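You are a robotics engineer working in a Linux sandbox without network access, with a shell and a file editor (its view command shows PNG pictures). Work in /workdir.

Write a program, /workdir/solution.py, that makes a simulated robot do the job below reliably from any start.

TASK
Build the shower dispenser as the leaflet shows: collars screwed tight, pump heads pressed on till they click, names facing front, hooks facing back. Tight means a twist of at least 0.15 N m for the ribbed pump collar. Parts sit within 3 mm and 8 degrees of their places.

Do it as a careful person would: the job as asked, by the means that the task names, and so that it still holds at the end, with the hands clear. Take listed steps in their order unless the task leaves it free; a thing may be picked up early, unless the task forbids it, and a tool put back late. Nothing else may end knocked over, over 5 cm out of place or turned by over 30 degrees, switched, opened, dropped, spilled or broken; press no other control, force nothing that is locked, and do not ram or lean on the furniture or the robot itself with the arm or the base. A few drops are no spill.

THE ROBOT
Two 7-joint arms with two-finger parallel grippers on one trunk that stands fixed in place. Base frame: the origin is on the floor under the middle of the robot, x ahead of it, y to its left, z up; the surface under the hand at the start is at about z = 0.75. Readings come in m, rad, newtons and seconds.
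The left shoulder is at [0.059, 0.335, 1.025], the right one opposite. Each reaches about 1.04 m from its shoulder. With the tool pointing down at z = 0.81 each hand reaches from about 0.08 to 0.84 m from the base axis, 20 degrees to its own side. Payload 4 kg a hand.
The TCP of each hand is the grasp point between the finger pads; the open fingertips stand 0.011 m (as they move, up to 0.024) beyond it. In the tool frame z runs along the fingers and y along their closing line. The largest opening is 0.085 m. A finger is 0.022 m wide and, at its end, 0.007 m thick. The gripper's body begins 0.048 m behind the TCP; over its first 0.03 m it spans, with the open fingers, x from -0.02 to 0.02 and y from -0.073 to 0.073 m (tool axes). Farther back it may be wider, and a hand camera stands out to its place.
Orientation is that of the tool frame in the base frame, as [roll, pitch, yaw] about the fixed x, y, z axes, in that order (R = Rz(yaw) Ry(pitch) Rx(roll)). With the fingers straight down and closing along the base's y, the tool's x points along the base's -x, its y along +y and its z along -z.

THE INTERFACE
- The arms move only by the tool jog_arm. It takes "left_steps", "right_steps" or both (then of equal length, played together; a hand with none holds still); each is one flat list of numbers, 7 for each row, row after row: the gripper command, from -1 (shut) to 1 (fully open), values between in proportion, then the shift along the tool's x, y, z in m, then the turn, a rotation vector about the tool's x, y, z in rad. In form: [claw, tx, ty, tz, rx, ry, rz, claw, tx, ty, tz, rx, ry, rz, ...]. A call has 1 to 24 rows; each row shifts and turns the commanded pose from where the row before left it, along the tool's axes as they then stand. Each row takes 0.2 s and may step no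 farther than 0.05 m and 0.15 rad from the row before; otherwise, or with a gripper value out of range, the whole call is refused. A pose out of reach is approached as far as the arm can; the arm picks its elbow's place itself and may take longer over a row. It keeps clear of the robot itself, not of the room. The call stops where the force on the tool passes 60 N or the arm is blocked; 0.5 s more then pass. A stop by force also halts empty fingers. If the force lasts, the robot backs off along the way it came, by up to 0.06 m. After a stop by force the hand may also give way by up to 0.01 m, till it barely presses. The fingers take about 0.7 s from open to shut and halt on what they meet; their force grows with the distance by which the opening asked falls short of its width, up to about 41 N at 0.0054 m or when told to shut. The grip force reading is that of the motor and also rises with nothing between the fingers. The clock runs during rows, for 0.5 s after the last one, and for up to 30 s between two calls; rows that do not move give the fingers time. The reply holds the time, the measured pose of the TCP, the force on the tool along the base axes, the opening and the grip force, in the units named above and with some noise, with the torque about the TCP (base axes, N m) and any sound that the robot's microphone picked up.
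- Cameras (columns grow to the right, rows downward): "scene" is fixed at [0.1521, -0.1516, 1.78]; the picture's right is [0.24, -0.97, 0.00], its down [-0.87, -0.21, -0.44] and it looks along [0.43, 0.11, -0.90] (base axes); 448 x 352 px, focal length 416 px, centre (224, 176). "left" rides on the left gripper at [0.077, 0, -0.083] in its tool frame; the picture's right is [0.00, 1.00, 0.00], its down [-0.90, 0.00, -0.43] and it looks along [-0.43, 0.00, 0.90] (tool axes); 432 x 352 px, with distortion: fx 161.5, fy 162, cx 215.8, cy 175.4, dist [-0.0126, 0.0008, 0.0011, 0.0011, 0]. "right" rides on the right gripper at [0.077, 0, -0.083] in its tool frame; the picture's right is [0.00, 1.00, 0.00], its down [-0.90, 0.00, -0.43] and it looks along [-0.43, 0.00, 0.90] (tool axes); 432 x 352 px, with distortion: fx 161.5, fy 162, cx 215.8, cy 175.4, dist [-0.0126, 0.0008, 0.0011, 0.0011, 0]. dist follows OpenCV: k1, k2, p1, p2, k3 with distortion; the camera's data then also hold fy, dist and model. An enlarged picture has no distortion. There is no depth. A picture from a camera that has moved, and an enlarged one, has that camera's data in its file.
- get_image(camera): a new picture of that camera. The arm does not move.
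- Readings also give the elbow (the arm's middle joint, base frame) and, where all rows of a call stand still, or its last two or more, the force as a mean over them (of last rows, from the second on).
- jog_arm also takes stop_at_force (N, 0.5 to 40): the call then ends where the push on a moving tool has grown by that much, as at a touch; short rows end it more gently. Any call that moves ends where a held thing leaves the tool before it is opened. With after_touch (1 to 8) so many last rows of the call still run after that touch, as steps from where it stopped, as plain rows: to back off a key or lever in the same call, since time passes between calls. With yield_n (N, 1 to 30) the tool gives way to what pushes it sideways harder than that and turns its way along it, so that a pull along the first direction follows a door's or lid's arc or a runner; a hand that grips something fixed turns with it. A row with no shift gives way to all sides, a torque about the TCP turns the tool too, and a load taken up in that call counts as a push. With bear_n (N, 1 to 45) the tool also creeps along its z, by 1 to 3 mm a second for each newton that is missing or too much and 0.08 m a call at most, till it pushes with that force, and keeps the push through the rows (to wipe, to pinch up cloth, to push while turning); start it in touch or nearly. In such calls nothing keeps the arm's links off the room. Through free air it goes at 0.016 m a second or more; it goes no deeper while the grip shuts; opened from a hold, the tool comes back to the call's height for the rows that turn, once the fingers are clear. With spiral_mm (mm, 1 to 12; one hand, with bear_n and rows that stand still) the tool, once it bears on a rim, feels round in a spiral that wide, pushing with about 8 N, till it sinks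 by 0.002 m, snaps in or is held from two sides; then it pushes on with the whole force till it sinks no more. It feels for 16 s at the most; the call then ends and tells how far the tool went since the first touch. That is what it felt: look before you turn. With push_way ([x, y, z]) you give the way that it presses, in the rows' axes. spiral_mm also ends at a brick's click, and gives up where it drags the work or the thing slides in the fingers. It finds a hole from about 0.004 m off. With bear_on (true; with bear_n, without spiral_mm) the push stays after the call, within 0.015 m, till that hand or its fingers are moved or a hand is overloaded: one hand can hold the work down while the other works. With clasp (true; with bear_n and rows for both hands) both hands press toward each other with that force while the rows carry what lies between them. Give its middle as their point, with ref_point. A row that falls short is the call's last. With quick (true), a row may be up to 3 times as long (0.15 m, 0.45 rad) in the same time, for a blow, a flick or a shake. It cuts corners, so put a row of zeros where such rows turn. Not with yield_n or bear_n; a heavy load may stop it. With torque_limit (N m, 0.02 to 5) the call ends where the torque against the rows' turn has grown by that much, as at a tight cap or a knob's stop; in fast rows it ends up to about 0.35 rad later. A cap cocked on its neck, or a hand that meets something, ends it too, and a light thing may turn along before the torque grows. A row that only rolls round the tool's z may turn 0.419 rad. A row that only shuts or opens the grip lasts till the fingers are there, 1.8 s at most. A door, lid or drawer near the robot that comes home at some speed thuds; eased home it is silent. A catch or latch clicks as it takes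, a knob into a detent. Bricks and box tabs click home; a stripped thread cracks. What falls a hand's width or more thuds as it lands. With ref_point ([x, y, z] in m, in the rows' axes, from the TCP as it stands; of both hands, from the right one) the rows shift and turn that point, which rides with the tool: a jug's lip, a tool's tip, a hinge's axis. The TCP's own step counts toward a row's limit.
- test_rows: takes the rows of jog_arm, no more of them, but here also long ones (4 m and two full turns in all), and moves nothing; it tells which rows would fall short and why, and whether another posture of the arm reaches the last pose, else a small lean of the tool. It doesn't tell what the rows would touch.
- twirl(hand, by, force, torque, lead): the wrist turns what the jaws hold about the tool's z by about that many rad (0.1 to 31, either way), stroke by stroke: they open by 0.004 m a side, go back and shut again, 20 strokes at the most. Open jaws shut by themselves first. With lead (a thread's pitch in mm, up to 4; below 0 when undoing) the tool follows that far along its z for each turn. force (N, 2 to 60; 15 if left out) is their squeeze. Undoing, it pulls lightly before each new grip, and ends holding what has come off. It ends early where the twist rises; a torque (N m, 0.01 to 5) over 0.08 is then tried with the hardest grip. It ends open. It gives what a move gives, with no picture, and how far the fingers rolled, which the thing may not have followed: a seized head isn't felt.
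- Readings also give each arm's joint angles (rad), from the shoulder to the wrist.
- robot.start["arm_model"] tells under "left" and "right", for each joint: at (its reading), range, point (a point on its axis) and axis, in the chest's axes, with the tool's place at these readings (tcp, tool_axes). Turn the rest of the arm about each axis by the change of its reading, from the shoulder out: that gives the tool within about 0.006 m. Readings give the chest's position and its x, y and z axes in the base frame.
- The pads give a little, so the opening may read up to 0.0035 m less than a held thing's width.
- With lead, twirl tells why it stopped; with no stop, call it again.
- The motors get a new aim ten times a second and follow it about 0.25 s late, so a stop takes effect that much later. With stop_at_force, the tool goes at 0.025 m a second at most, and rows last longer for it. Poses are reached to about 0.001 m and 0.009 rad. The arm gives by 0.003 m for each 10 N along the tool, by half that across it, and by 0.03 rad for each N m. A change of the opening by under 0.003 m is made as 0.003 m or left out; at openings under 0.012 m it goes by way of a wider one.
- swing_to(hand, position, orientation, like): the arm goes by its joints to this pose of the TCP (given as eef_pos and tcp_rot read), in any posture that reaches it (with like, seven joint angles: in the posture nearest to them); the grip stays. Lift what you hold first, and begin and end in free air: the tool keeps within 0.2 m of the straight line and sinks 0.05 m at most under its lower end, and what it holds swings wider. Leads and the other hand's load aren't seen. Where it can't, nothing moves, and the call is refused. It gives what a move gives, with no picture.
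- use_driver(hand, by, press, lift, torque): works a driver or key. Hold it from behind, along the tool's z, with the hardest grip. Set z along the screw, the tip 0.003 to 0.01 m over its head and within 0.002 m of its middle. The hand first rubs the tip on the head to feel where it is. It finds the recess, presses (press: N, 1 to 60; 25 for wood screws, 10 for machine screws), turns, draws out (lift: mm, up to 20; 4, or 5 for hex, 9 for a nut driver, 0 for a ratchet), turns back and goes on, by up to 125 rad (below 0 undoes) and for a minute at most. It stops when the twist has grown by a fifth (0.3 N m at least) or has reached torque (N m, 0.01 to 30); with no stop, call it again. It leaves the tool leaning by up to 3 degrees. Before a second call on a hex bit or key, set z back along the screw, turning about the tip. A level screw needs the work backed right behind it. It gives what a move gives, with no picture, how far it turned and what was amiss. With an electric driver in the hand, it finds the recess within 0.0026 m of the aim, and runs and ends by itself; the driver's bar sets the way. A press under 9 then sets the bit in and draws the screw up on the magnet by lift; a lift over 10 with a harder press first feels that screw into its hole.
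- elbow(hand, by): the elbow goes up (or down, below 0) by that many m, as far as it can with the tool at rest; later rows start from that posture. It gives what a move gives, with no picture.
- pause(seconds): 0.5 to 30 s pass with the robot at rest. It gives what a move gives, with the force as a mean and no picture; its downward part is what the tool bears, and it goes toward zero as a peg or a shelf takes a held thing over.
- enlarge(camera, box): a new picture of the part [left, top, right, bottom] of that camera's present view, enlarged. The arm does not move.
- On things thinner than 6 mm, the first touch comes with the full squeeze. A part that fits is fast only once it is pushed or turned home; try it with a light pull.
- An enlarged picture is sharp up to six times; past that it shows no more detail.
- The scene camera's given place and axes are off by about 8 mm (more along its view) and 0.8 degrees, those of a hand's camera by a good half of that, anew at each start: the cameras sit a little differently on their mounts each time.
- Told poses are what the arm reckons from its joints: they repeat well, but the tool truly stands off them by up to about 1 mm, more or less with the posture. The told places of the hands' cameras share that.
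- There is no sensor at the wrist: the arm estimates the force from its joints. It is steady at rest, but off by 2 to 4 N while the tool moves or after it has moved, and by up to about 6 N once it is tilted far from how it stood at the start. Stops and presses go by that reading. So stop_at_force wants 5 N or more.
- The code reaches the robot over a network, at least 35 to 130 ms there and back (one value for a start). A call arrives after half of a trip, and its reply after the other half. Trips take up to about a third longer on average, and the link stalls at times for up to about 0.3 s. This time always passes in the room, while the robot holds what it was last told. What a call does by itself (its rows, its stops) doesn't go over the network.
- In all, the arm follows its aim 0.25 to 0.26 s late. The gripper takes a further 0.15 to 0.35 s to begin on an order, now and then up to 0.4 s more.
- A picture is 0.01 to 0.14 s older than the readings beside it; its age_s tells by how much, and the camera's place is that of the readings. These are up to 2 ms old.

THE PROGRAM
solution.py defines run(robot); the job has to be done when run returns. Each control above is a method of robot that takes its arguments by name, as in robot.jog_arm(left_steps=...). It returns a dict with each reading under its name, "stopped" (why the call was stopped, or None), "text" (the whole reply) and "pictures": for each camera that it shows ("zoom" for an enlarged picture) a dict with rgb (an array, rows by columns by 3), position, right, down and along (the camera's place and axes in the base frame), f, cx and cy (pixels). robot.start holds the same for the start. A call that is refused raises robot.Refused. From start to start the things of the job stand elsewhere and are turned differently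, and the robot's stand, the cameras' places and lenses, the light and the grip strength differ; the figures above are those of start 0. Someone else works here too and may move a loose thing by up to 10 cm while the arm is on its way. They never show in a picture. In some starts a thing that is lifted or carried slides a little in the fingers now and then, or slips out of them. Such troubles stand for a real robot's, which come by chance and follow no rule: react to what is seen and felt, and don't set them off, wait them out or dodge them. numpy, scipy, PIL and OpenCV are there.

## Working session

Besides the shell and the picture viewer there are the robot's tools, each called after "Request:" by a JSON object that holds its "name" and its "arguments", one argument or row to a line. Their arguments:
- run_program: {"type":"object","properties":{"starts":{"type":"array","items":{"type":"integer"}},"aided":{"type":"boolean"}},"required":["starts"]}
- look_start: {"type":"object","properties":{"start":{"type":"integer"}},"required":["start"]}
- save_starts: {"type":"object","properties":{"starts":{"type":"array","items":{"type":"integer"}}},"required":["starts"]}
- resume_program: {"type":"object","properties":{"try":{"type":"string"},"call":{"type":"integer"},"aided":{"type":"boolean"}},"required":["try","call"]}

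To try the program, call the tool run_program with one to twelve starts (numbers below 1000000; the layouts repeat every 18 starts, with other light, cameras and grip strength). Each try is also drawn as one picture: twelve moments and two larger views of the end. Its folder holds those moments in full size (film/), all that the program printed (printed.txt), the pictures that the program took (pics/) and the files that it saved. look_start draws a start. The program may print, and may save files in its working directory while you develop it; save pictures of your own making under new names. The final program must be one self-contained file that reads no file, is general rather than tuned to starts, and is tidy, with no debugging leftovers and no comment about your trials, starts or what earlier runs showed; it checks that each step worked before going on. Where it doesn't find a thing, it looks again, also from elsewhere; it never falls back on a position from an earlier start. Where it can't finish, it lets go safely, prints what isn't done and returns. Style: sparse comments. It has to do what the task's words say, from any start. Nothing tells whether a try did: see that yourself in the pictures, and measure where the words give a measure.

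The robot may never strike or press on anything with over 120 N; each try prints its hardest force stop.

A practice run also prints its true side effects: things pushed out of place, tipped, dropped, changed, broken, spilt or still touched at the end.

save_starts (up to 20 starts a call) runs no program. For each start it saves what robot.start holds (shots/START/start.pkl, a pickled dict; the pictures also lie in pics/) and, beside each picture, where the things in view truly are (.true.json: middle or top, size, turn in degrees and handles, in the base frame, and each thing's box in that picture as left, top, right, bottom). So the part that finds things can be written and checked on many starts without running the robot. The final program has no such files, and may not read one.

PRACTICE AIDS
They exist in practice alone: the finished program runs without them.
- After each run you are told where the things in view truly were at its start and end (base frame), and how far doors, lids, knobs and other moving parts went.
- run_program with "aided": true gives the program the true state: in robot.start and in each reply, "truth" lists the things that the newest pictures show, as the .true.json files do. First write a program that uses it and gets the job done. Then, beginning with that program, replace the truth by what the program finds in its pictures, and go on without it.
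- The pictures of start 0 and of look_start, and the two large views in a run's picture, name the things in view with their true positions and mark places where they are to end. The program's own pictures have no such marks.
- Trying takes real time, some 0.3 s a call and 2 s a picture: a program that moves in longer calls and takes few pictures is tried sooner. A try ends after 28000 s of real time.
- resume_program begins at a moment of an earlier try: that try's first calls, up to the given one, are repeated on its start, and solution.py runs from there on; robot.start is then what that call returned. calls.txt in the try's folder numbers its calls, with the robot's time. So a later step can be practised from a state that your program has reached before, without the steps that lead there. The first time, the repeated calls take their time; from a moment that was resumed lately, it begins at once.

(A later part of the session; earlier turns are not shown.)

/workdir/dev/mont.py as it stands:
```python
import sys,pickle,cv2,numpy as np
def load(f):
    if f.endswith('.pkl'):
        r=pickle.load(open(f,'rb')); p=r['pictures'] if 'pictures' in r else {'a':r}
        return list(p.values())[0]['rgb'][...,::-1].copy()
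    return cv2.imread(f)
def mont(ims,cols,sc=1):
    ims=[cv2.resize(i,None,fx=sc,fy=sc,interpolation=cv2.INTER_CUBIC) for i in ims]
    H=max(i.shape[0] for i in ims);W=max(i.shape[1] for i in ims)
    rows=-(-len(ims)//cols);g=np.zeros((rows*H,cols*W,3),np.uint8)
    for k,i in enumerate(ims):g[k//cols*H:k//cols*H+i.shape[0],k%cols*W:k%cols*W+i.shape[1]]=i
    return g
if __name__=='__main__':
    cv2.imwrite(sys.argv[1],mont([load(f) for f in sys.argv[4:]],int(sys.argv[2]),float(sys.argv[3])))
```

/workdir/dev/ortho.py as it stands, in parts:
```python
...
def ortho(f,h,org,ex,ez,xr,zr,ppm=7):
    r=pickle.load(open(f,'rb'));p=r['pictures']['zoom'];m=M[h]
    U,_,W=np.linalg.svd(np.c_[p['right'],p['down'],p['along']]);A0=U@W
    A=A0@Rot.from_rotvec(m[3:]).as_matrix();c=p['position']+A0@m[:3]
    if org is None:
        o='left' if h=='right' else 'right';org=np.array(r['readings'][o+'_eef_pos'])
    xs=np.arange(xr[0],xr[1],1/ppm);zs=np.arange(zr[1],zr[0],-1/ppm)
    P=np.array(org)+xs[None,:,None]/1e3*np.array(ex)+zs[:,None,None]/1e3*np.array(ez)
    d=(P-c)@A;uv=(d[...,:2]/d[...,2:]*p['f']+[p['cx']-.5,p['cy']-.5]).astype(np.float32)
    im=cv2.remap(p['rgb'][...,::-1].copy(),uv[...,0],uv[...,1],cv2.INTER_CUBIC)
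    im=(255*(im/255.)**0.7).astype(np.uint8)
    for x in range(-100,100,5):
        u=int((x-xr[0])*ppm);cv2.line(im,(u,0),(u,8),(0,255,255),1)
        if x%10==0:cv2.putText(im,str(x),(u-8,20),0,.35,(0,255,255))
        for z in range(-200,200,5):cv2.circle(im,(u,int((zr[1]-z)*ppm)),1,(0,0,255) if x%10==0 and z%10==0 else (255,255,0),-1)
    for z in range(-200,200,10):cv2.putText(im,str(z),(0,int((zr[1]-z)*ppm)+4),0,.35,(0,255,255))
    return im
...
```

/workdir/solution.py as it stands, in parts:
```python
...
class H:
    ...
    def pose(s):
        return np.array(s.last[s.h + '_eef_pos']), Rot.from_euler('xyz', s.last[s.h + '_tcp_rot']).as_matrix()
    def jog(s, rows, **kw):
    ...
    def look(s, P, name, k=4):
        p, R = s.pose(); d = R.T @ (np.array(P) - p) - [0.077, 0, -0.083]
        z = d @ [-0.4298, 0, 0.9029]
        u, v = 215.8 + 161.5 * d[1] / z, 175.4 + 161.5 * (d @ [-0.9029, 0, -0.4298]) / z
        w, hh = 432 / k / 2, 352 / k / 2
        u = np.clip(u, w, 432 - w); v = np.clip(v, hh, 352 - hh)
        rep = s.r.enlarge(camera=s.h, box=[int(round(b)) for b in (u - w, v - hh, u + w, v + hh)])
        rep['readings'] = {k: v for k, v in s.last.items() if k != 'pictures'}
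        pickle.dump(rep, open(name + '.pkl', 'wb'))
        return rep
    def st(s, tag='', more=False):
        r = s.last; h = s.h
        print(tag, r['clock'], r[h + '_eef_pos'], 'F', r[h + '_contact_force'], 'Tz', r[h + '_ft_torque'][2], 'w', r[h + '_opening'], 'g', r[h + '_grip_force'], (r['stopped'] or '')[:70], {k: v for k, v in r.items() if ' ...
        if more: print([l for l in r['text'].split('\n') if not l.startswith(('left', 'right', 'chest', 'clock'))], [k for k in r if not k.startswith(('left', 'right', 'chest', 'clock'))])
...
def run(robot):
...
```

View /workdir/tmp/a.png

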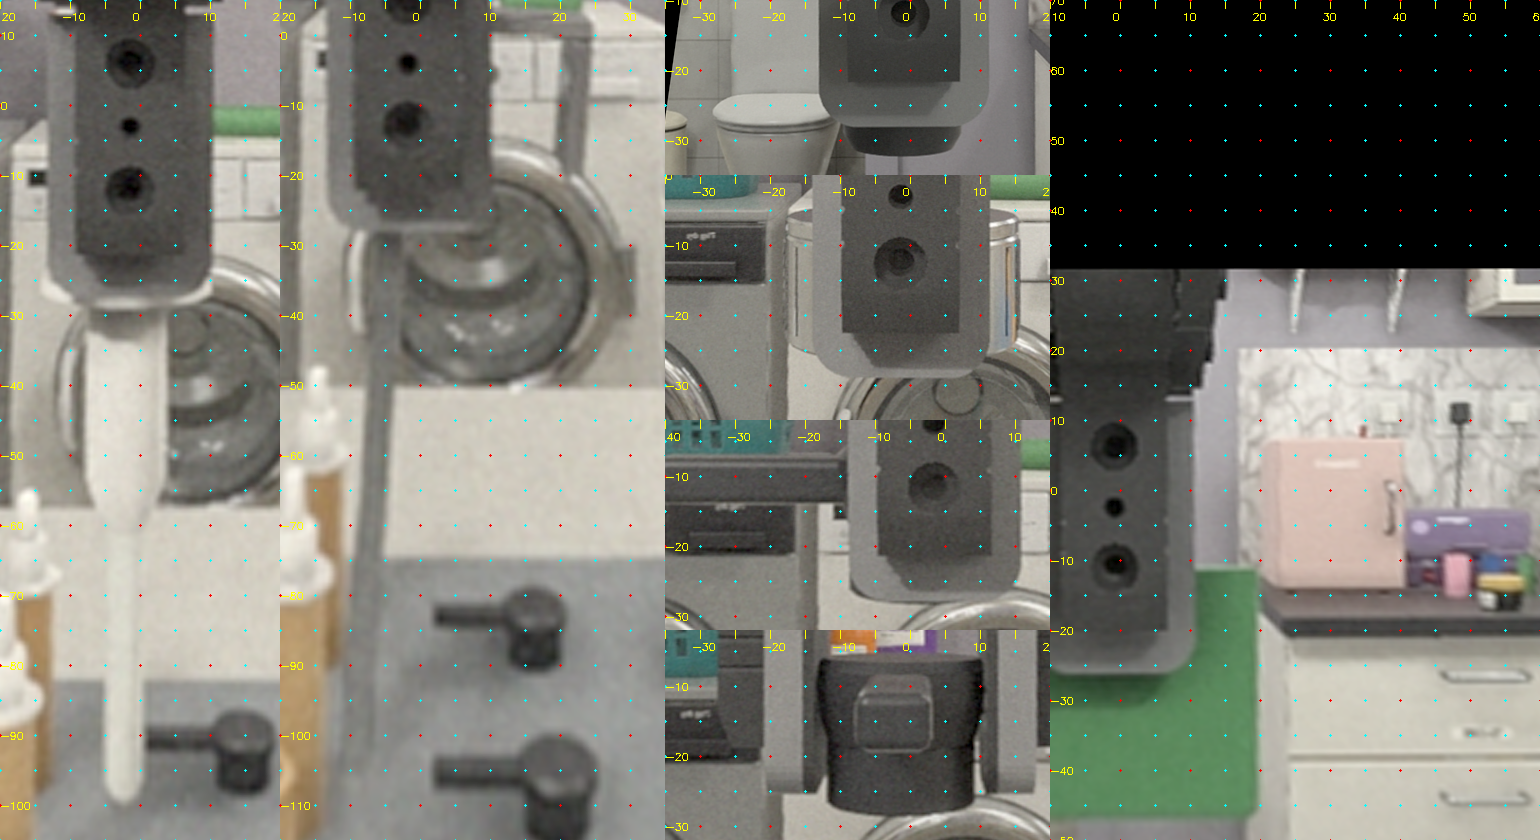

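```bash
cd /workdir
mkdir -p src; cat > src/a_geometry.py <<'EOF'
"""Builds the shower dispenser. Things are found by fitting their edges to hand-camera pictures."""
import itertools

import cv2
import numpy as np
from scipy.spatial.transform import Rotation

MM = 0.001
DEG = np.pi / 180
X, Y, Z = np.eye(3)
DOWN = np.diag([-1.0, 1.0, -1.0])


class Trouble(Exception):
    pass


def turn(vector):
    return cv2.Rodrigues(np.asarray(vector, float))[0]


def turn_vector(matrix):
    return Rotation.from_matrix(matrix).as_rotvec()


def frame(place=(0, 0, 0), axes=np.eye(3)):
    pose = np.eye(4)
    pose[:3, :3], pose[:3, 3] = axes, place
    return pose


def shifted(pose, by):
    return frame(pose[:3, 3] + by, pose[:3, :3])


def inverse(pose):
    return frame(-pose[:3, :3].T @ pose[:3, 3], pose[:3, :3].T)


def apply(pose, points):
    return np.asarray(points, float) @ pose[:3, :3].T + pose[:3, 3]


def unit(v):
    return v / np.maximum(np.linalg.norm(v, axis=-1, keepdims=True), 1e-12)


def wrap(angle, period=2 * np.pi):
    return (angle + period / 2) % period - period / 2


def angle_between(a, b):
    return np.arccos(np.clip(unit(a) @ unit(b), -1, 1))


def swing(a, b):
    """The shortest turn that takes direction a to direction b."""
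    return turn(unit(np.cross(a, b)) * angle_between(a, b))


def heading(axes):
    return np.arctan2(axes[1, 0], axes[0, 0])


def downward(place, yaw=0.0):
    return frame(place, turn(Z * yaw) @ DOWN)


class Shape:
    """Convex solids and the edges they show, given in mm.

    boxes: (x0, x1, y0, y1, z0, z1); cones: (r0, z0, r1, z1); rings: (r, z); frames: (x0, x1, y0, y1, z);
    lines: pairs of points; fillers: boxes that hide things but show no edges of their own.
    """

    def __init__(self, boxes=(), cones=(), rings=(), frames=(), lines=(), fillers=(), spacing=2.0):
        self.spacing = spacing
        self.cones = np.reshape(cones, (-1, 4)) * MM
        lines = list(lines)
        for x0, x1, y0, y1, z0, z1 in boxes:
            frames = [*frames, (x0, x1, y0, y1, z0), (x0, x1, y0, y1, z1)]
            lines += [((x, y, z0), (x, y, z1)) for x in (x0, x1) for y in (y0, y1)]
        for x0, x1, y0, y1, z in frames:
            lines += [((x, y0, z), (x, y1, z)) for x in (x0, x1)] + [((x0, y, z), (x1, y, z)) for y in (y0, y1)]
        edges = [self.along(np.multiply(a, MM), np.multiply(b, MM)) for a, b in lines]
        for r, z in rings:
            a = np.linspace(0, 2 * np.pi, 4 * max(3, round(1.6 * r / spacing)), endpoint=False)
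            edges.append(np.c_[r * MM * np.cos(a), r * MM * np.sin(a), z * MM + 0 * a, -np.sin(a), np.cos(a), 0 * a])
        self.edges = np.vstack(edges) if edges else np.zeros((0, 6))

        self.solids = []
        for box in np.reshape([*boxes, *fillers], (-1, 6)) * MM:
            self.solids.append((np.vstack([-np.eye(3), np.eye(3)]), np.r_[-box[::2], box[1::2]]))
        a = np.linspace(0, 2 * np.pi, 16, endpoint=False)
        for r0, z0, r1, z1 in self.cones:
            sides = unit(np.c_[np.cos(a), np.sin(a), 0 * a + (r0 - r1) / (z1 - z0)])
            reach = 0.98 * r0 * np.hypot(*sides[0, :2]) + sides[:, 2] * z0
            self.solids.append((np.vstack([sides, -Z, Z]), np.r_[reach, -z0, z1]))

        self.cloud = np.vstack([self.edges[:, :3]] + [self.outline(d)[:, :3] for d in (X, Y)])
        if len(self.cloud):
            self.middle = (self.cloud.min(0) + self.cloud.max(0)) / 2
            self.radius = np.linalg.norm(self.cloud - self.middle, axis=1).max()

    def along(self, a, b):
        length = np.linalg.norm(b - a)
        n = max(1, round(length / (self.spacing * MM)))
        return np.c_[a + np.outer((np.arange(n) + 0.5) / n, b - a), np.tile((b - a) / length, (n, 1))]

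    def outline(self, eye):
        edges = [np.zeros((0, 6))]
        distance, bearing = np.hypot(*eye[:2]) + 1e-9, np.arctan2(eye[1], eye[0])
        for r0, z0, r1, z1 in self.cones:
            cosine = (r0 + (r1 - r0) * (eye[2] - z0) / (z1 - z0)) / distance
            if abs(cosine) < 1:
                for a in bearing + np.arccos(cosine) * np.array([-1, 1]):
                    out = np.array([np.cos(a), np.sin(a), 0])
                    edges.append(self.along(r0 * out + z0 * Z, r1 * out + z1 * Z))
        return np.vstack(edges)

    def hides(self, points, eye, margin=-0.15 * MM):
        hidden = np.zeros(len(points), bool)
        for normals, offsets in self.solids:
            room = offsets + margin - points @ normals.T
            rate = (eye - points) @ normals.T
            at = room / np.where(abs(rate) < 1e-12, 1e-12, rate)
            enter = np.where(rate <= -1e-12, at, 0).max(1).clip(0)
            hidden |= enter < np.where(rate > -1e-12, at, 1).min(1).clip(None, 1)
        return hidden

    def gap(self, points):
        """About how far each point is outside the shape."""
        return np.min([(points @ normals.T - offsets).max(1) for normals, offsets in self.solids], axis=0)

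    def seen_from(self, eye):
        edges = np.vstack([self.edges, self.outline(eye)])
        return edges[~self.hides(edges[:, :3], eye)]


def finger_reach(opening):
    return np.interp(opening / MM, [0, 15, 30, 50, 70, 85], [24, 24.5, 23.6, 21, 16.1, 11]) * MM


def gripper_boxes(opening):
    inner, tip = opening / MM / 2, finger_reach(opening) / MM
    half = [(-11, 11, inner, inner + 7, tip - 38, tip), (-8, 8, inner + 7, inner + 14, tip - 38, tip - 7),
            (-14, 14, inner + 2, inner + 24, tip - 52, tip - 36),
            (-20, 20, inner + 4, max(inner + 31, 58), -80, tip - 48)]
    mirrored = [(x0, x1, -y1, -y0, z0, z1) for x0, x1, y0, y1, z0, z1 in half]
    return half + mirrored + [(-20, 20, -40, 40, -78, -48), (-40, 40, -40, 40, -160, -78)]
EOF
cat > src/b_parts.py <<'EOF'


# The base has its origin in the middle of its top, with x to the back; every part has its origin at its foot.
PITCH = 68
BASE = Shape(
    fillers=[(-30, 30, -128, 128, -34, 0), (-54, -30, -102, 102, -34, -14)],
    frames=[(-30, 30, -128, 128, 0)]
    + [(-23.8, 23.8, y - 23.8, y + 23.8, 0) for y in (-PITCH, 0, PITCH)]
    + [(-49.6, -44.4, y - 20.6, y + 20.6, -14) for y in (-PITCH, 0, PITCH)]
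    + [(13.5, 18.5, y - 7.5, y + 7.5, 0) for y in (-113, 113)],
    lines=[((-54, -102, -14), (-54, 102, -14))] + [((-54, y, -14), (-32, y, -14)) for y in (-102, 102)],
    spacing=4)
PLATE = Shape(boxes=[(-2, 2, -20, 20, 0, 36)])
BOTTLE = Shape(
    fillers=[(-22.3, 22.3, -22.3, 22.3, 0, 62), (-18, 18, -18, 18, 62, 67)],
    cones=[(12, 72, 12, 86)], rings=[(11.6, 86), (8.6, 86)],
    lines=[((x, y, 2), (x, y, 61)) for x in (-22.3, 22.3) for y in (-22.3, 22.3)]
    + [line for s in (-22.7, 22.7) for z in (0.5, 62.5)
       for line in (((s, -20, z), (s, 20, z)), ((-20, s, z), (20, s, z)))],
    spacing=2.5)
SEAL = Shape(cones=[(8, 0, 8, 7), (11, 7, 11, 10)], rings=[(11, 10), (5.5, 10), (11, 7), (7.5, 0)], spacing=1.2)
PUMP = Shape(
    cones=[(2.5, 0, 2.5, 39), (2.5, 39, 5.7, 45), (5.7, 45, 5.7, 72), (12, 72, 12, 74), (7, 74, 7, 90),
           (3, 90, 3, 104)],
    rings=[(2.3, 0), (12, 72), (12, 74), (6.8, 90), (2.8, 104)], spacing=1.5)
COLLAR = Shape(cones=[(15.6, 0, 15.6, 17.5)], rings=[(15.6, 0), (15.2, 17.5), (7.5, 17.5)], spacing=1.5)
HEAD = Shape(cones=[(10.3, 0, 10.3, 11), (10.3, 11, 12.4, 15), (12.4, 15, 12.4, 19)],
             boxes=[(-37.5, -12, -4.2, 4.2, 11, 17)], rings=[(10.3, 0), (12.4, 19), (12.4, 15)], spacing=1.5)
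HOOK = Shape(
    fillers=[(-2, 2, -7, 7, 0, 108), (-2, 26, -7, 7, 105, 108), (23, 26, -7, 7, 84, 108)],
    frames=[(-2, 26, -7, 7, 108), (-2, 2, -7, 7, 0), (23, 26, -7, 7, 84)],
    lines=[line for y in (-7, 7) for line in (
        ((-2, y, 0), (-2, y, 108)), ((2, y, 0), (2, y, 105)), ((2, y, 105), (23, y, 105)),
        ((23, y, 84), (23, y, 105)), ((26, y, 84), (26, y, 108)))])
EOF
cat > src/c_vision.py <<'EOF'


class View:
    """An undistorted picture. mount is the camera's error (shift, turn), shared with its hand."""

    def __init__(self, picture, mount, tool, opening):
        self.rgb = picture["rgb"]
        self.smooth = cv2.GaussianBlur(self.rgb.astype(np.float32), (0, 0), 0.9)
        self.f, self.centre = picture["f"], np.array([picture["cx"], picture["cy"]]) - 0.5
        u, _, v = np.linalg.svd(np.c_[picture["right"], picture["down"], picture["along"]])
        self.told = frame(picture["position"], u @ v)
        self.mount, self.tool = mount, tool
        self.fingers = Shape(fillers=gripper_boxes(opening))
        gx, gy = (cv2.Sobel(self.smooth, cv2.CV_32F, *d) / 8 for d in ((1, 0), (0, 1)))
        doubled = np.dstack([(gx * gx - gy * gy).mean(2), 2 * (gx * gy).mean(2)])
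        power = np.linalg.norm(doubled, axis=2, keepdims=True)
        self.faint = max(1.5, 2.5 * np.sqrt(np.percentile(power, 40)))
        self.directions = doubled / (power + self.faint ** 2)

    @property
    def camera(self):
        return self.told @ frame(self.mount[:3], turn(self.mount[3:]))

    def project(self, points):
        local = apply(inverse(self.camera), points)
        return local[..., :2] / np.maximum(local[..., 2:], 1e-3) * self.f + self.centre

    def on_level(self, pixels, height):
        camera = self.camera
        rays = np.c_[(np.reshape(pixels, (-1, 2)) - self.centre) / self.f, np.ones(np.size(pixels) // 2)]
        rays = rays @ camera[:3, :3].T
        return camera[:3, 3] + rays * ((height - camera[2, 3]) / np.minimum(rays[:, 2], -1e-3))[:, None]

    def shows(self, points, margin=0.3 * MM):
        pixels = self.project(points)
        inside = ((pixels > 2) & (pixels < np.array(self.rgb.shape[1::-1]) - 3)).all(-1)
        to_tool = inverse(self.tool)
        return inside & ~self.fingers.hides(apply(to_tool, points), apply(to_tool, self.camera[:3, 3]), margin)

    def pixel_size(self, point):
        return max(apply(inverse(self.camera), point)[2], 0.02) / self.f

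    def colours(self, points):
        return sample(self.smooth, self.project(points)[None])[0]

    def edges_of(self, shape, pose, floor=-np.inf, others=(), anywhere=False):
        """The shape's edge points in sight (in its own frame) and the picture's normals there."""
        eye = self.camera[:3, 3]
        edges = shape.seen_from(apply(inverse(pose), eye))
        points = apply(pose, edges[:, :3])
        keep = points[:, 2] > floor
        if not anywhere:
            keep &= self.shows(points)
        for other, at in others:
            keep &= ~other.hides(apply(inverse(at), points), apply(inverse(at), eye), -0.5 * MM)
        tangents = self.project(points + MM * edges[:, 3:] @ pose[:3, :3].T) - self.project(points)
        keep &= np.linalg.norm(tangents, axis=1) > 0.15 * MM / self.pixel_size(pose[:3, 3])
        return edges[keep, :3], unit(tangents[keep, ::-1] * [1, -1])

    def nearest_edges(self, pixels, normals, reach):
        """How far along each normal the likeliest edge lies, and how clear it is (0 to 1)."""
        steps = np.arange(-np.ceil(reach) - 1, np.ceil(reach) + 1.1, 0.5)
        line = pixels[:, None] + steps[:, None] * normals[:, None]
        aside = 1.5 * (normals[:, ::-1] * [1, -1])[:, None]
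        left, middle, right = (sample(self.smooth, line + k * aside) for k in (-1, 0, 1))
        mean = (left + middle + right) / 3
        across = np.sqrt(((mean[:, 2:] - mean[:, :-2]) ** 2).mean(2))
        lengthwise = np.sqrt(((right - left)[:, 1:-1] ** 2).mean(2)) / 3
        a, b, c = across[:, :-2], across[:, 1:-1], across[:, 2:]
        clear = b ** 2 / (b ** 2 + self.faint ** 2 + (2.5 * lengthwise[:, 1:-1]) ** 2) * ((b >= a) & (b > c))
        steps = steps[2:-2]
        best = np.argmax(clear * b ** 0.3 * np.exp(-(steps / reach) ** 2), axis=1)
        a, b, c, clear = (v[np.arange(len(best)), best] for v in (a, b, c, clear))
        return steps[best] + 0.25 * np.clip((a - c) / np.minimum(a - 2 * b + c, -1e-6), -2, 2), clear


def sample(image, pixels):
    pixels = np.clip(pixels, -10, 2000).astype(np.float32)
    return cv2.remap(image, pixels[..., 0], pixels[..., 1], cv2.INTER_LINEAR, borderMode=cv2.BORDER_REPLICATE)


def support(shape, pose, views, floor=-np.inf, others=()):
    """The share of the shape's edges that the pictures bear out; less if little of it is in sight."""
    total, count, possible = 0.0, 0, 0
    for view in views:
        points, normals = view.edges_of(shape, pose, floor, others)
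        possible = max(possible, len(view.edges_of(shape, pose, floor, anywhere=True)[0]))
        if len(points):
            slack = max(0.9, 0.4 * MM / view.pixel_size(pose[:3, 3]))
            offsets, clear = view.nearest_edges(view.project(apply(pose, points)), normals, 1.5 * slack)
            total += (clear * np.exp(-0.5 * (offsets / slack) ** 2)).sum()
            count += len(points)
    return total / max(count, 0.45 * possible, 1)


def fit(shape, pose, views, spread, axes=np.eye(3), reach=2.5 * MM, floor=-np.inf, others=(), mount_spread=None,
        pivot=None):
    """Moves the pose onto the pictures' edges. spread: how far it may be off along and about the given axes.

    With mount_spread the camera's mount is corrected as well.
    """
    pivot = apply(pose, shape.middle) if pivot is None else pivot
    spread = np.r_[spread, [] if mount_spread is None else mount_spread] + 1e-7
    start, state, first_mount = pose, np.zeros(len(spread)), views[0].mount.copy()
    for window in np.r_[np.geomspace(reach, 0.6 * MM, 7), 0.5 * MM, 0.5 * MM]:
        rows, errors = [np.diag(1 / spread)], [-state / spread]
        for view in views:
            points, normals = view.edges_of(shape, pose, floor, others)
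            if len(points) < 5:
                continue
            points, camera, size = apply(pose, points), view.camera, view.pixel_size(pivot)
            span = max(1.5, window / size)
            offsets, clear = view.nearest_edges(view.project(points), normals, span)
            local = apply(inverse(camera), points)
            slope = np.c_[normals, -(normals * local[:, :2]).sum(1) / local[:, 2]] * view.f / local[:, 2:]
            world = slope @ camera[:3, :3].T
            columns = [world @ axes, np.cross(points - pivot - axes @ state[:3], world) @ axes]
            if mount_spread is not None:
                columns += [-slope, -np.cross(local, slope)]
            weight = np.sqrt(clear / (1 + (2.5 * offsets / span) ** 2)) / max(0.7, 0.6 * span)
            rows.append(np.hstack(columns) * weight[:, None])
            errors.append(offsets * weight)
        state += np.linalg.lstsq(np.vstack(rows) * spread, np.concatenate(errors), rcond=None)[0] * spread
        pose = frame(pivot + axes @ state[:3], turn(axes @ state[3:6])) @ shifted(start, -pivot)
        if mount_spread is not None:
            views[0].mount[:] = first_mount + state[6:]
    return pose


def match(shape, poses, shifts, views, blur, floor=-np.inf, others=(), points_used=70):
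    """Rough scores for every pose moved by every shift, from how the pictures' edges run."""
    total = np.zeros((len(poses), len(shifts)), np.float32)
    count = total.copy()
    for view in views:
        centre = apply(poses[0], shape.middle)
        field = cv2.GaussianBlur(view.directions, (0, 0), max(0.5, blur / view.pixel_size(centre)))
        field[[0, -1]], field[:, [0, -1]] = 0, 0
        to_camera = inverse(view.camera)
        moves = (shifts @ to_camera[:3, :3].T).astype(np.float32)
        share = np.where(view.shows(centre + shifts, -3 * MM), 1.0, 0.0)
        if not share.any():
            continue
        for i, pose in enumerate(poses):
            points, normals = view.edges_of(shape, pose, floor, others, anywhere=True)
            if not len(points):
                continue
            chosen = np.linspace(0, len(points) - 1, min(points_used, len(points))).astype(int)
            (nx, ny), local = normals[chosen].T, apply(to_camera @ pose, points[chosen]).astype(np.float32)
            local = local + moves[:, None]
            seen = sample(field, local[..., :2] / local[..., 2:] * view.f + view.centre)
            total[i] += share * (seen[..., 0] @ (nx * nx - ny * ny) + seen[..., 1] @ (2 * nx * ny)) / len(chosen)
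            count[i] += share
    return total / np.maximum(count, 1)
EOF
cat > dev/lib.py <<'EOF'
import glob,pickle,sys
sys.path.insert(0,'/workdir/dev')
from mont import mont
for _f in sorted(glob.glob('/workdir/src/*.py')): exec(compile(open(_f).read(),_f,'exec'))
np.set_printoptions(precision=2,suppress=True,linewidth=160)
M1={'right':np.array([.06,.13,3.36,-3.67,-4.6,-6.2])/1e3,'left':np.array([-.79,1.6,-1.34,-4.11,-4.77,-5.03])/1e3}
M1['right'][:3]-=np.array([0,-.43,.903])*0.0017
def oldview(f,h,opening=0.085):
    r=pickle.load(open(f,'rb'));p=r['pictures']['zoom']
    if 'readings' in r:
        d=r['readings'];T=frame(d[h+'_eef_pos'],Rotation.from_euler('xyz',d[h+'_tcp_rot']).as_matrix());opening=d[h+'_opening']
    else:
        A=np.c_[p['right'],p['down'],p['along']]@np.array([[0,1,0],[-.9029,0,-.4298],[-.4298,0,.9029]]);T=frame(p['position']-A@[.077,0,-.083],A)
    return View(p,M1[h],T,opening)
def draw(v,items,sc=1.5,txt='',crop=None):
    im=cv2.resize(v.rgb[...,::-1],None,fx=sc,fy=sc,interpolation=cv2.INTER_CUBIC);im=(255*(im/255.)**0.75).astype(np.uint8)
    for it in items:
        shape,pose=it[:2];kw=it[2] if len(it)>2 else {}
        P,_=v.edges_of(shape,pose,**kw)
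        if len(P):
            uv=(v.project(apply(pose,P))+.5)*sc-.5
            for u in uv:cv2.circle(im,(int(round(u[0])),int(round(u[1]))),1,(255,0,255),-1)
    if crop and len(P):
        c=(uv.min(0)+uv.max(0))/2;im=cv2.getRectSubPix(im,crop,(float(c[0]),float(c[1])))
    cv2.putText(im,txt,(3,14),0,.45,(0,255,255),1)
    return im
def desc(T):
    e=Rotation.from_matrix(T[:3,:3]).as_euler('xyz')/DEG
    return '%.1f %.1f %.1f | %.1f %.1f %.1f'%(*(T[:3,3]*1000),*e)
EOF
cat > dev/t1.py <<'EOF'
exec(open('/workdir/dev/lib.py').read())
d='runs/004_start1/'
S=[2*MM,2*MM,.3*MM,.003,.003,.05]
jobs=[('r00','right',PUMP,(.44,-.295,.762),.833),('r01','right',PUMP,(.44,-.295,.762),.833),('r03','right',HEAD,(.52,-.295,.76),0),('r13','right',HEAD,(.52,-.215,.76),0),('r04','right',COLLAR,(.59,-.295,.76),0),('r14','right',COLLAR,(.59,-.215,.76),0),
('r08','right',HOOK,(.664,-.255,.761),.78),('l00','left',SEAL,(.535,.155,.77),0),('l02','left',SEAL,(.535,.155,.77),0),('l03','left',PLATE,(.455,.155,.762),.777),('l08','left',BOTTLE,(.65,.155,.76),0),('l09','left',BOTTLE,(.65,.155,.76),0)]
ims=[]
for f,h,sh,p,fl in jobs:
    v=oldview(d+f+'.pkl',h);T=frame(p)
    if sh is HOOK:T=frame(p,turn(Y*3*DEG))
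    T=fit(sh,T,[v],S,floor=fl);q=support(sh,T,[v],fl);print(f,desc(T),'%.2f'%q)
    ims.append(draw(v,[(sh,T,dict(floor=fl))],1.5,f,(330,360)))
cv2.imwrite('tmp/a.png',mont(ims,4))
EOF
python3 dev/t1.py
```

```text
r00 438.6 -293.9 762.2 | -0.1 -0.0 0.0 0.63
r01 438.5 -293.8 762.3 | 0.0 -0.0 0.0 0.72
r03 519.4 -293.6 760.0 | -0.0 -0.0 0.2 0.73
r13 519.4 -214.4 760.0 | -0.0 -0.0 3.7 0.71
r04 588.2 -293.7 760.1 | 0.0 0.0 -0.0 0.52
r14 589.3 -213.4 760.0 | -0.0 -0.0 -0.0 0.56
r08 664.0 -253.3 760.7 | -0.0 2.8 -0.4 0.59
l00 534.1 154.8 770.1 | 0.0 -0.0 0.0 0.44
l02 534.2 155.3 770.2 | -0.0 -0.2 0.0 0.48
l03 454.5 155.8 761.9 | -0.0 0.0 0.0 0.92
l08 648.5 156.3 760.3 | 0.1 0.0 0.4 0.53
l09 647.9 155.4 760.7 | -0.1 0.0 -0.6 0.51
```

View /workdir/tmp/a.png

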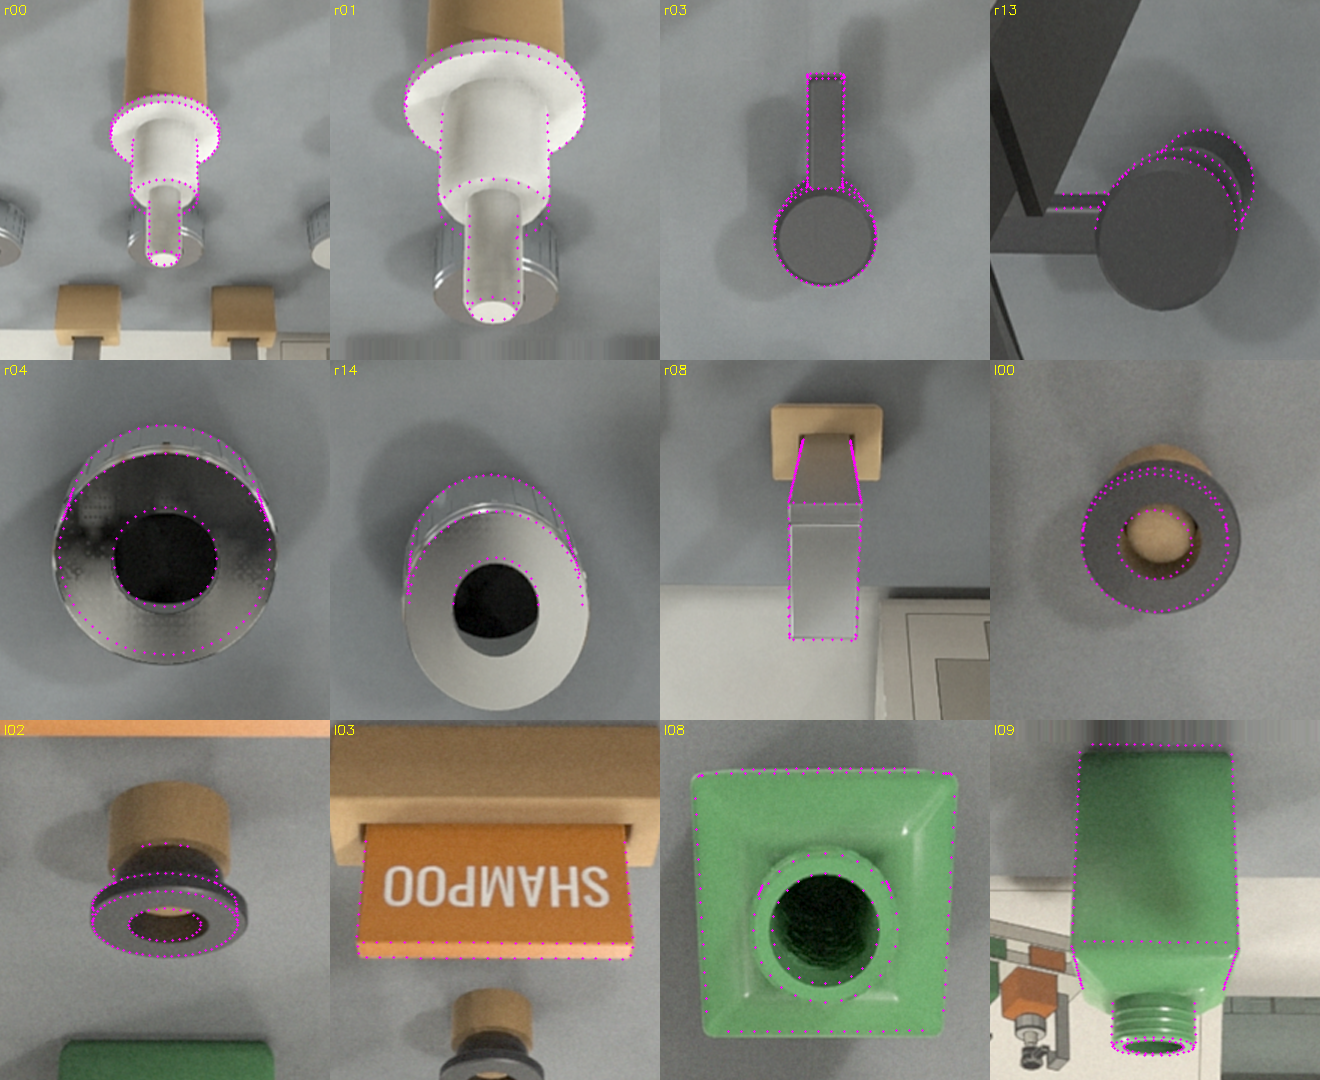

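```bash
cd /workdir; cat > dev/dims.py <<'EOF'
exec(open('/workdir/dev/lib.py').read())
d4,d6,d7='runs/004_start1/','runs/006_start1/','runs/007_start1/'
def seal(r=11.7,h=10,t=7.2,hole=5.7,plug=8,foot=7.5):
    return Shape(cones=[(plug,0,plug,t),(r,t,r,h)],rings=[(r,h),(hole,h),(r,t),(foot,0)],spacing=1.2)
def collar(r=16.2,h=17.5,top=16,hole=7.7,foot=16.2):
    return Shape(cones=[(r,0,r,h)],rings=[(foot,0),(top,h),(hole,h)],spacing=1.5)
def head(r=12.4,s=10.3,a=11,b=15,h=19,L=37.5,w=4.2,z0=11,z1=17):
    return Shape(cones=[(s,0,s,a),(s,a,r,b),(r,b,r,h)],boxes=[(-L,-12,-w,w,z0,z1)],rings=[(s,0),(r,h),(r,b)],spacing=1.5)
def pump(t=2.5,c=5.7,f=12,f0=72,f1=74,b=7,b1=89.5,s=3.2,top=104,tr=2.8,br=6.8):
    return Shape(cones=[(t,0,t,39),(t,39,c,45),(c,45,c,f0),(f,f0,f,f1),(b,f1,b,b1),(s,b1,s,top)],rings=[(2.3,0),(f,f0),(f,f1),(br,b1),(tr,top)],spacing=1.5)
def bottle(v=22.3,s=22.7,lo=1.5,hi=62.5,n=12.2,top=12.2,hole=8.8,h=86):
    return Shape(fillers=[(-22.2,22.2,-22.2,22.2,2,61),(-18,18,-18,18,61,67)],cones=[(n,73,n,h-1)],rings=[(top,h),(hole,h)],
    lines=[((x,y,3),(x,y,60)) for x in(-v,v) for y in(-v,v)]+[l for q in(-s,s) for z in(lo,hi) for l in(((q,-20,z),(q,20,z)),((-20,q,z),(20,q,z)))],spacing=2.5)
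def hook(t=2,w=7,h=108,L=26,ft=105,li=23,lb=84):
    return Shape(fillers=[(-t,t,-w,w,0,h),(-t,L,-w,w,ft,h),(li,L,-w,w,lb,h)],frames=[(-t,L,-w,w,h),(-t,t,-w,w,0),(li,L,-w,w,lb)],
    lines=[l for y in(-w,w) for l in(((-t,y,0),(-t,y,h)),((t,y,0),(t,y,ft)),((t,y,ft),(li,y,ft)),((li,y,lb),(li,y,ft)),((L,y,lb),(L,y,h)))])
def tab(f,h,p,fl=0,lean=0): return (oldview(f+'.pkl',h),frame(p,turn(Y*lean*DEG)),dict(floor=fl),[2*MM,2*MM,.3*MM,.002,.002+lean*.01,.05])
def held(f,cam,h,dz,dx=0,lean=0):
    r=pickle.load(open(f+'.pkl','rb'))['readings'];T=frame(r[h+'_eef_pos'],Rotation.from_euler('xyz',r[h+'_tcp_rot']).as_matrix())
    P=T@frame([0,0,0],DOWN)@frame([dx,0,-dz],turn(Y*lean*DEG));kw={}
    if cam!=h:P=shifted(P,[-.0012,0,-.001]);kw['others']=[(Shape(fillers=gripper_boxes(r[h+'_opening'])),T)]
    return (oldview(f+'.pkl',cam),P,kw,[1.5*MM,1.5*MM if cam==h else 0.7*MM,.7*MM,.004,.004+lean*.01,.01])
l,r='left','right'
J={'seal':(seal,lambda:[tab(d4+'l00',l,(.5345,.1555,.77)),tab(d4+'l02',l,(.5345,.1555,.77)),tab(d6+'seal_in',l,(.5408,-.0242,.847),.854),held(d6+'seal_own',l,l,.030),held(d6+'seal_side2',r,l,.030)]),
'collar':(collar,lambda:[tab(d4+'r04',r,(.589,-.2937,.76)),tab(d4+'r14',r,(.589,-.2137,.76)),held(d6+'collar_own',r,r,.0269),held(d6+'collar_got',r,r,.0269),held(d7+'collar_side',l,r,.0235)]),
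'head':(head,lambda:[tab(d4+'r03',r,(.5194,-.2937,.76)),tab(d4+'r05',r,(.5194,-.2937,.76)),tab(d4+'r13',r,(.5194,-.2137,.76)),held(d6+'head_own',r,r,.0286,-.001),held(d7+'head_side2',l,r,.0265,-.002),held(d7+'head_side',l,r,.0265,-.002)]),
'pump':(pump,lambda:[tab(d4+'r00',r,(.439,-.2937,.762),.833),tab(d4+'r01',r,(.439,-.2937,.762),.833),tab(d4+'r02',r,(.439,-.2937,.762),.833),held(d6+'pump_own',r,r,.0992,-.001),held(d7+'pump_side',l,r,.0983,-.002)]),
'bottle':(bottle,lambda:[tab(d4+'l06',l,(.649,.156,.76)),tab(d4+'l08',l,(.649,.156,.76)),tab(d4+'l09',l,(.649,.156,.76)),held(d6+'bottle_own',l,l,.059,-.001),held(d7+'bottle_side',r,l,.0598,-.001),tab(d6+'bottle_in',l,(.5408,-.0242,.768),.795)]),
'hook':(hook,lambda:[tab(d4+'r08',r,(.664,-.2535,.761),.78,3),held(d6+'hook_own',r,r,.1136,-.007,3),held(d7+'hook_side',l,r,.1035,-.007,2.5),held(d7+'hook_side4',l,r,.1035,-.007,2.5),held(d7+'hook_side2',l,r,.1035,-.007,2.5)])}
import inspect
ims=[]
for name in sys.argv[2:]:
    mk,js=J[name];js=js();P={k:float(v.default) for k,v in inspect.signature(mk).parameters.items()}
    T=[j[1] for j in js]
    for it in range(5):
        sh=mk(**P);T=[fit(sh,t if it else j[1],[j[0]],j[3],reach=(2.5 if it==0 else 1)*MM,**j[2]) for t,j in zip(T,js)]
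        def sc(P): s=mk(**P);return np.mean([support(s,t,[j[0]],**j[2]) for t,j in zip(T,js)])
        for k in P:
            ds=np.array([0,-1,-.6,-.3,-.15,.15,.3,.6,1]);v=[sc({**P,k:P[k]+d})-.004*abs(d) for d in ds];P[k]=round(P[k]+ds[np.argmax(v)],2)
    sh=mk(**P);print(name,{k:float(v) for k,v in P.items()},np.array([support(sh,t,[j[0]],**j[2]) for t,j in zip(T,js)]))
    ims+=[draw(j[0],[(sh,t,j[2])],1.0,name,(250,300)) for t,j in zip(T,js)]+[np.zeros((300,250,3),np.uint8)]*(6-len(js))
cv2.imwrite(sys.argv[1],mont(ims,6))
EOF
export OPENBLAS_NUM_THREADS=1; (python3 dev/dims.py tmp/a.png seal collar head &  python3 dev/dims.py tmp/b.png pump bottle hook; wait)
```

```text
seal {'r': 11.85, 'h': 10.0, 't': 7.2, 'hole': 6.15, 'plug': 8.0, 'foot': 7.2} [0.8  0.81 0.83 0.74 0.66]
collar {'r': 16.05, 'h': 17.5, 'top': 16.0, 'hole': 7.55, 'foot': 16.35} [0.8  0.74 0.7  0.84 0.73]
head {'r': 12.4, 's': 10.3, 'a': 10.4, 'b': 15.15, 'h': 19.0, 'L': 36.3, 'w': 4.05, 'z0': 12.75, 'z1': 17.6} [0.78 0.89 0.66 0.72 0.48 0.56]
pump {'t': 2.65, 'c': 5.7, 'f': 12.0, 'f0': 72.0, 'f1': 74.0, 'b': 7.0, 'b1': 89.95, 's': 3.5, 'top': 104.3, 'tr': 2.65, 'br': 6.8} [0.69 0.77 0.88 0.71 0.61]
bottle {'v': 22.45, 's': 23.0, 'lo': 1.8, 'hi': 64.1, 'n': 12.2, 'top': 11.2, 'hole': 8.8, 'h': 85.85} [0.62 0.78 0.6  0.64 0.64 0.64]
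hook {'t': 2.0, 'w': 7.0, 'h': 108.0, 'L': 26.0, 'ft': 105.0, 'li': 23.15, 'lb': 84.0} [0.6  0.73 0.51 0.52 0.54]
```

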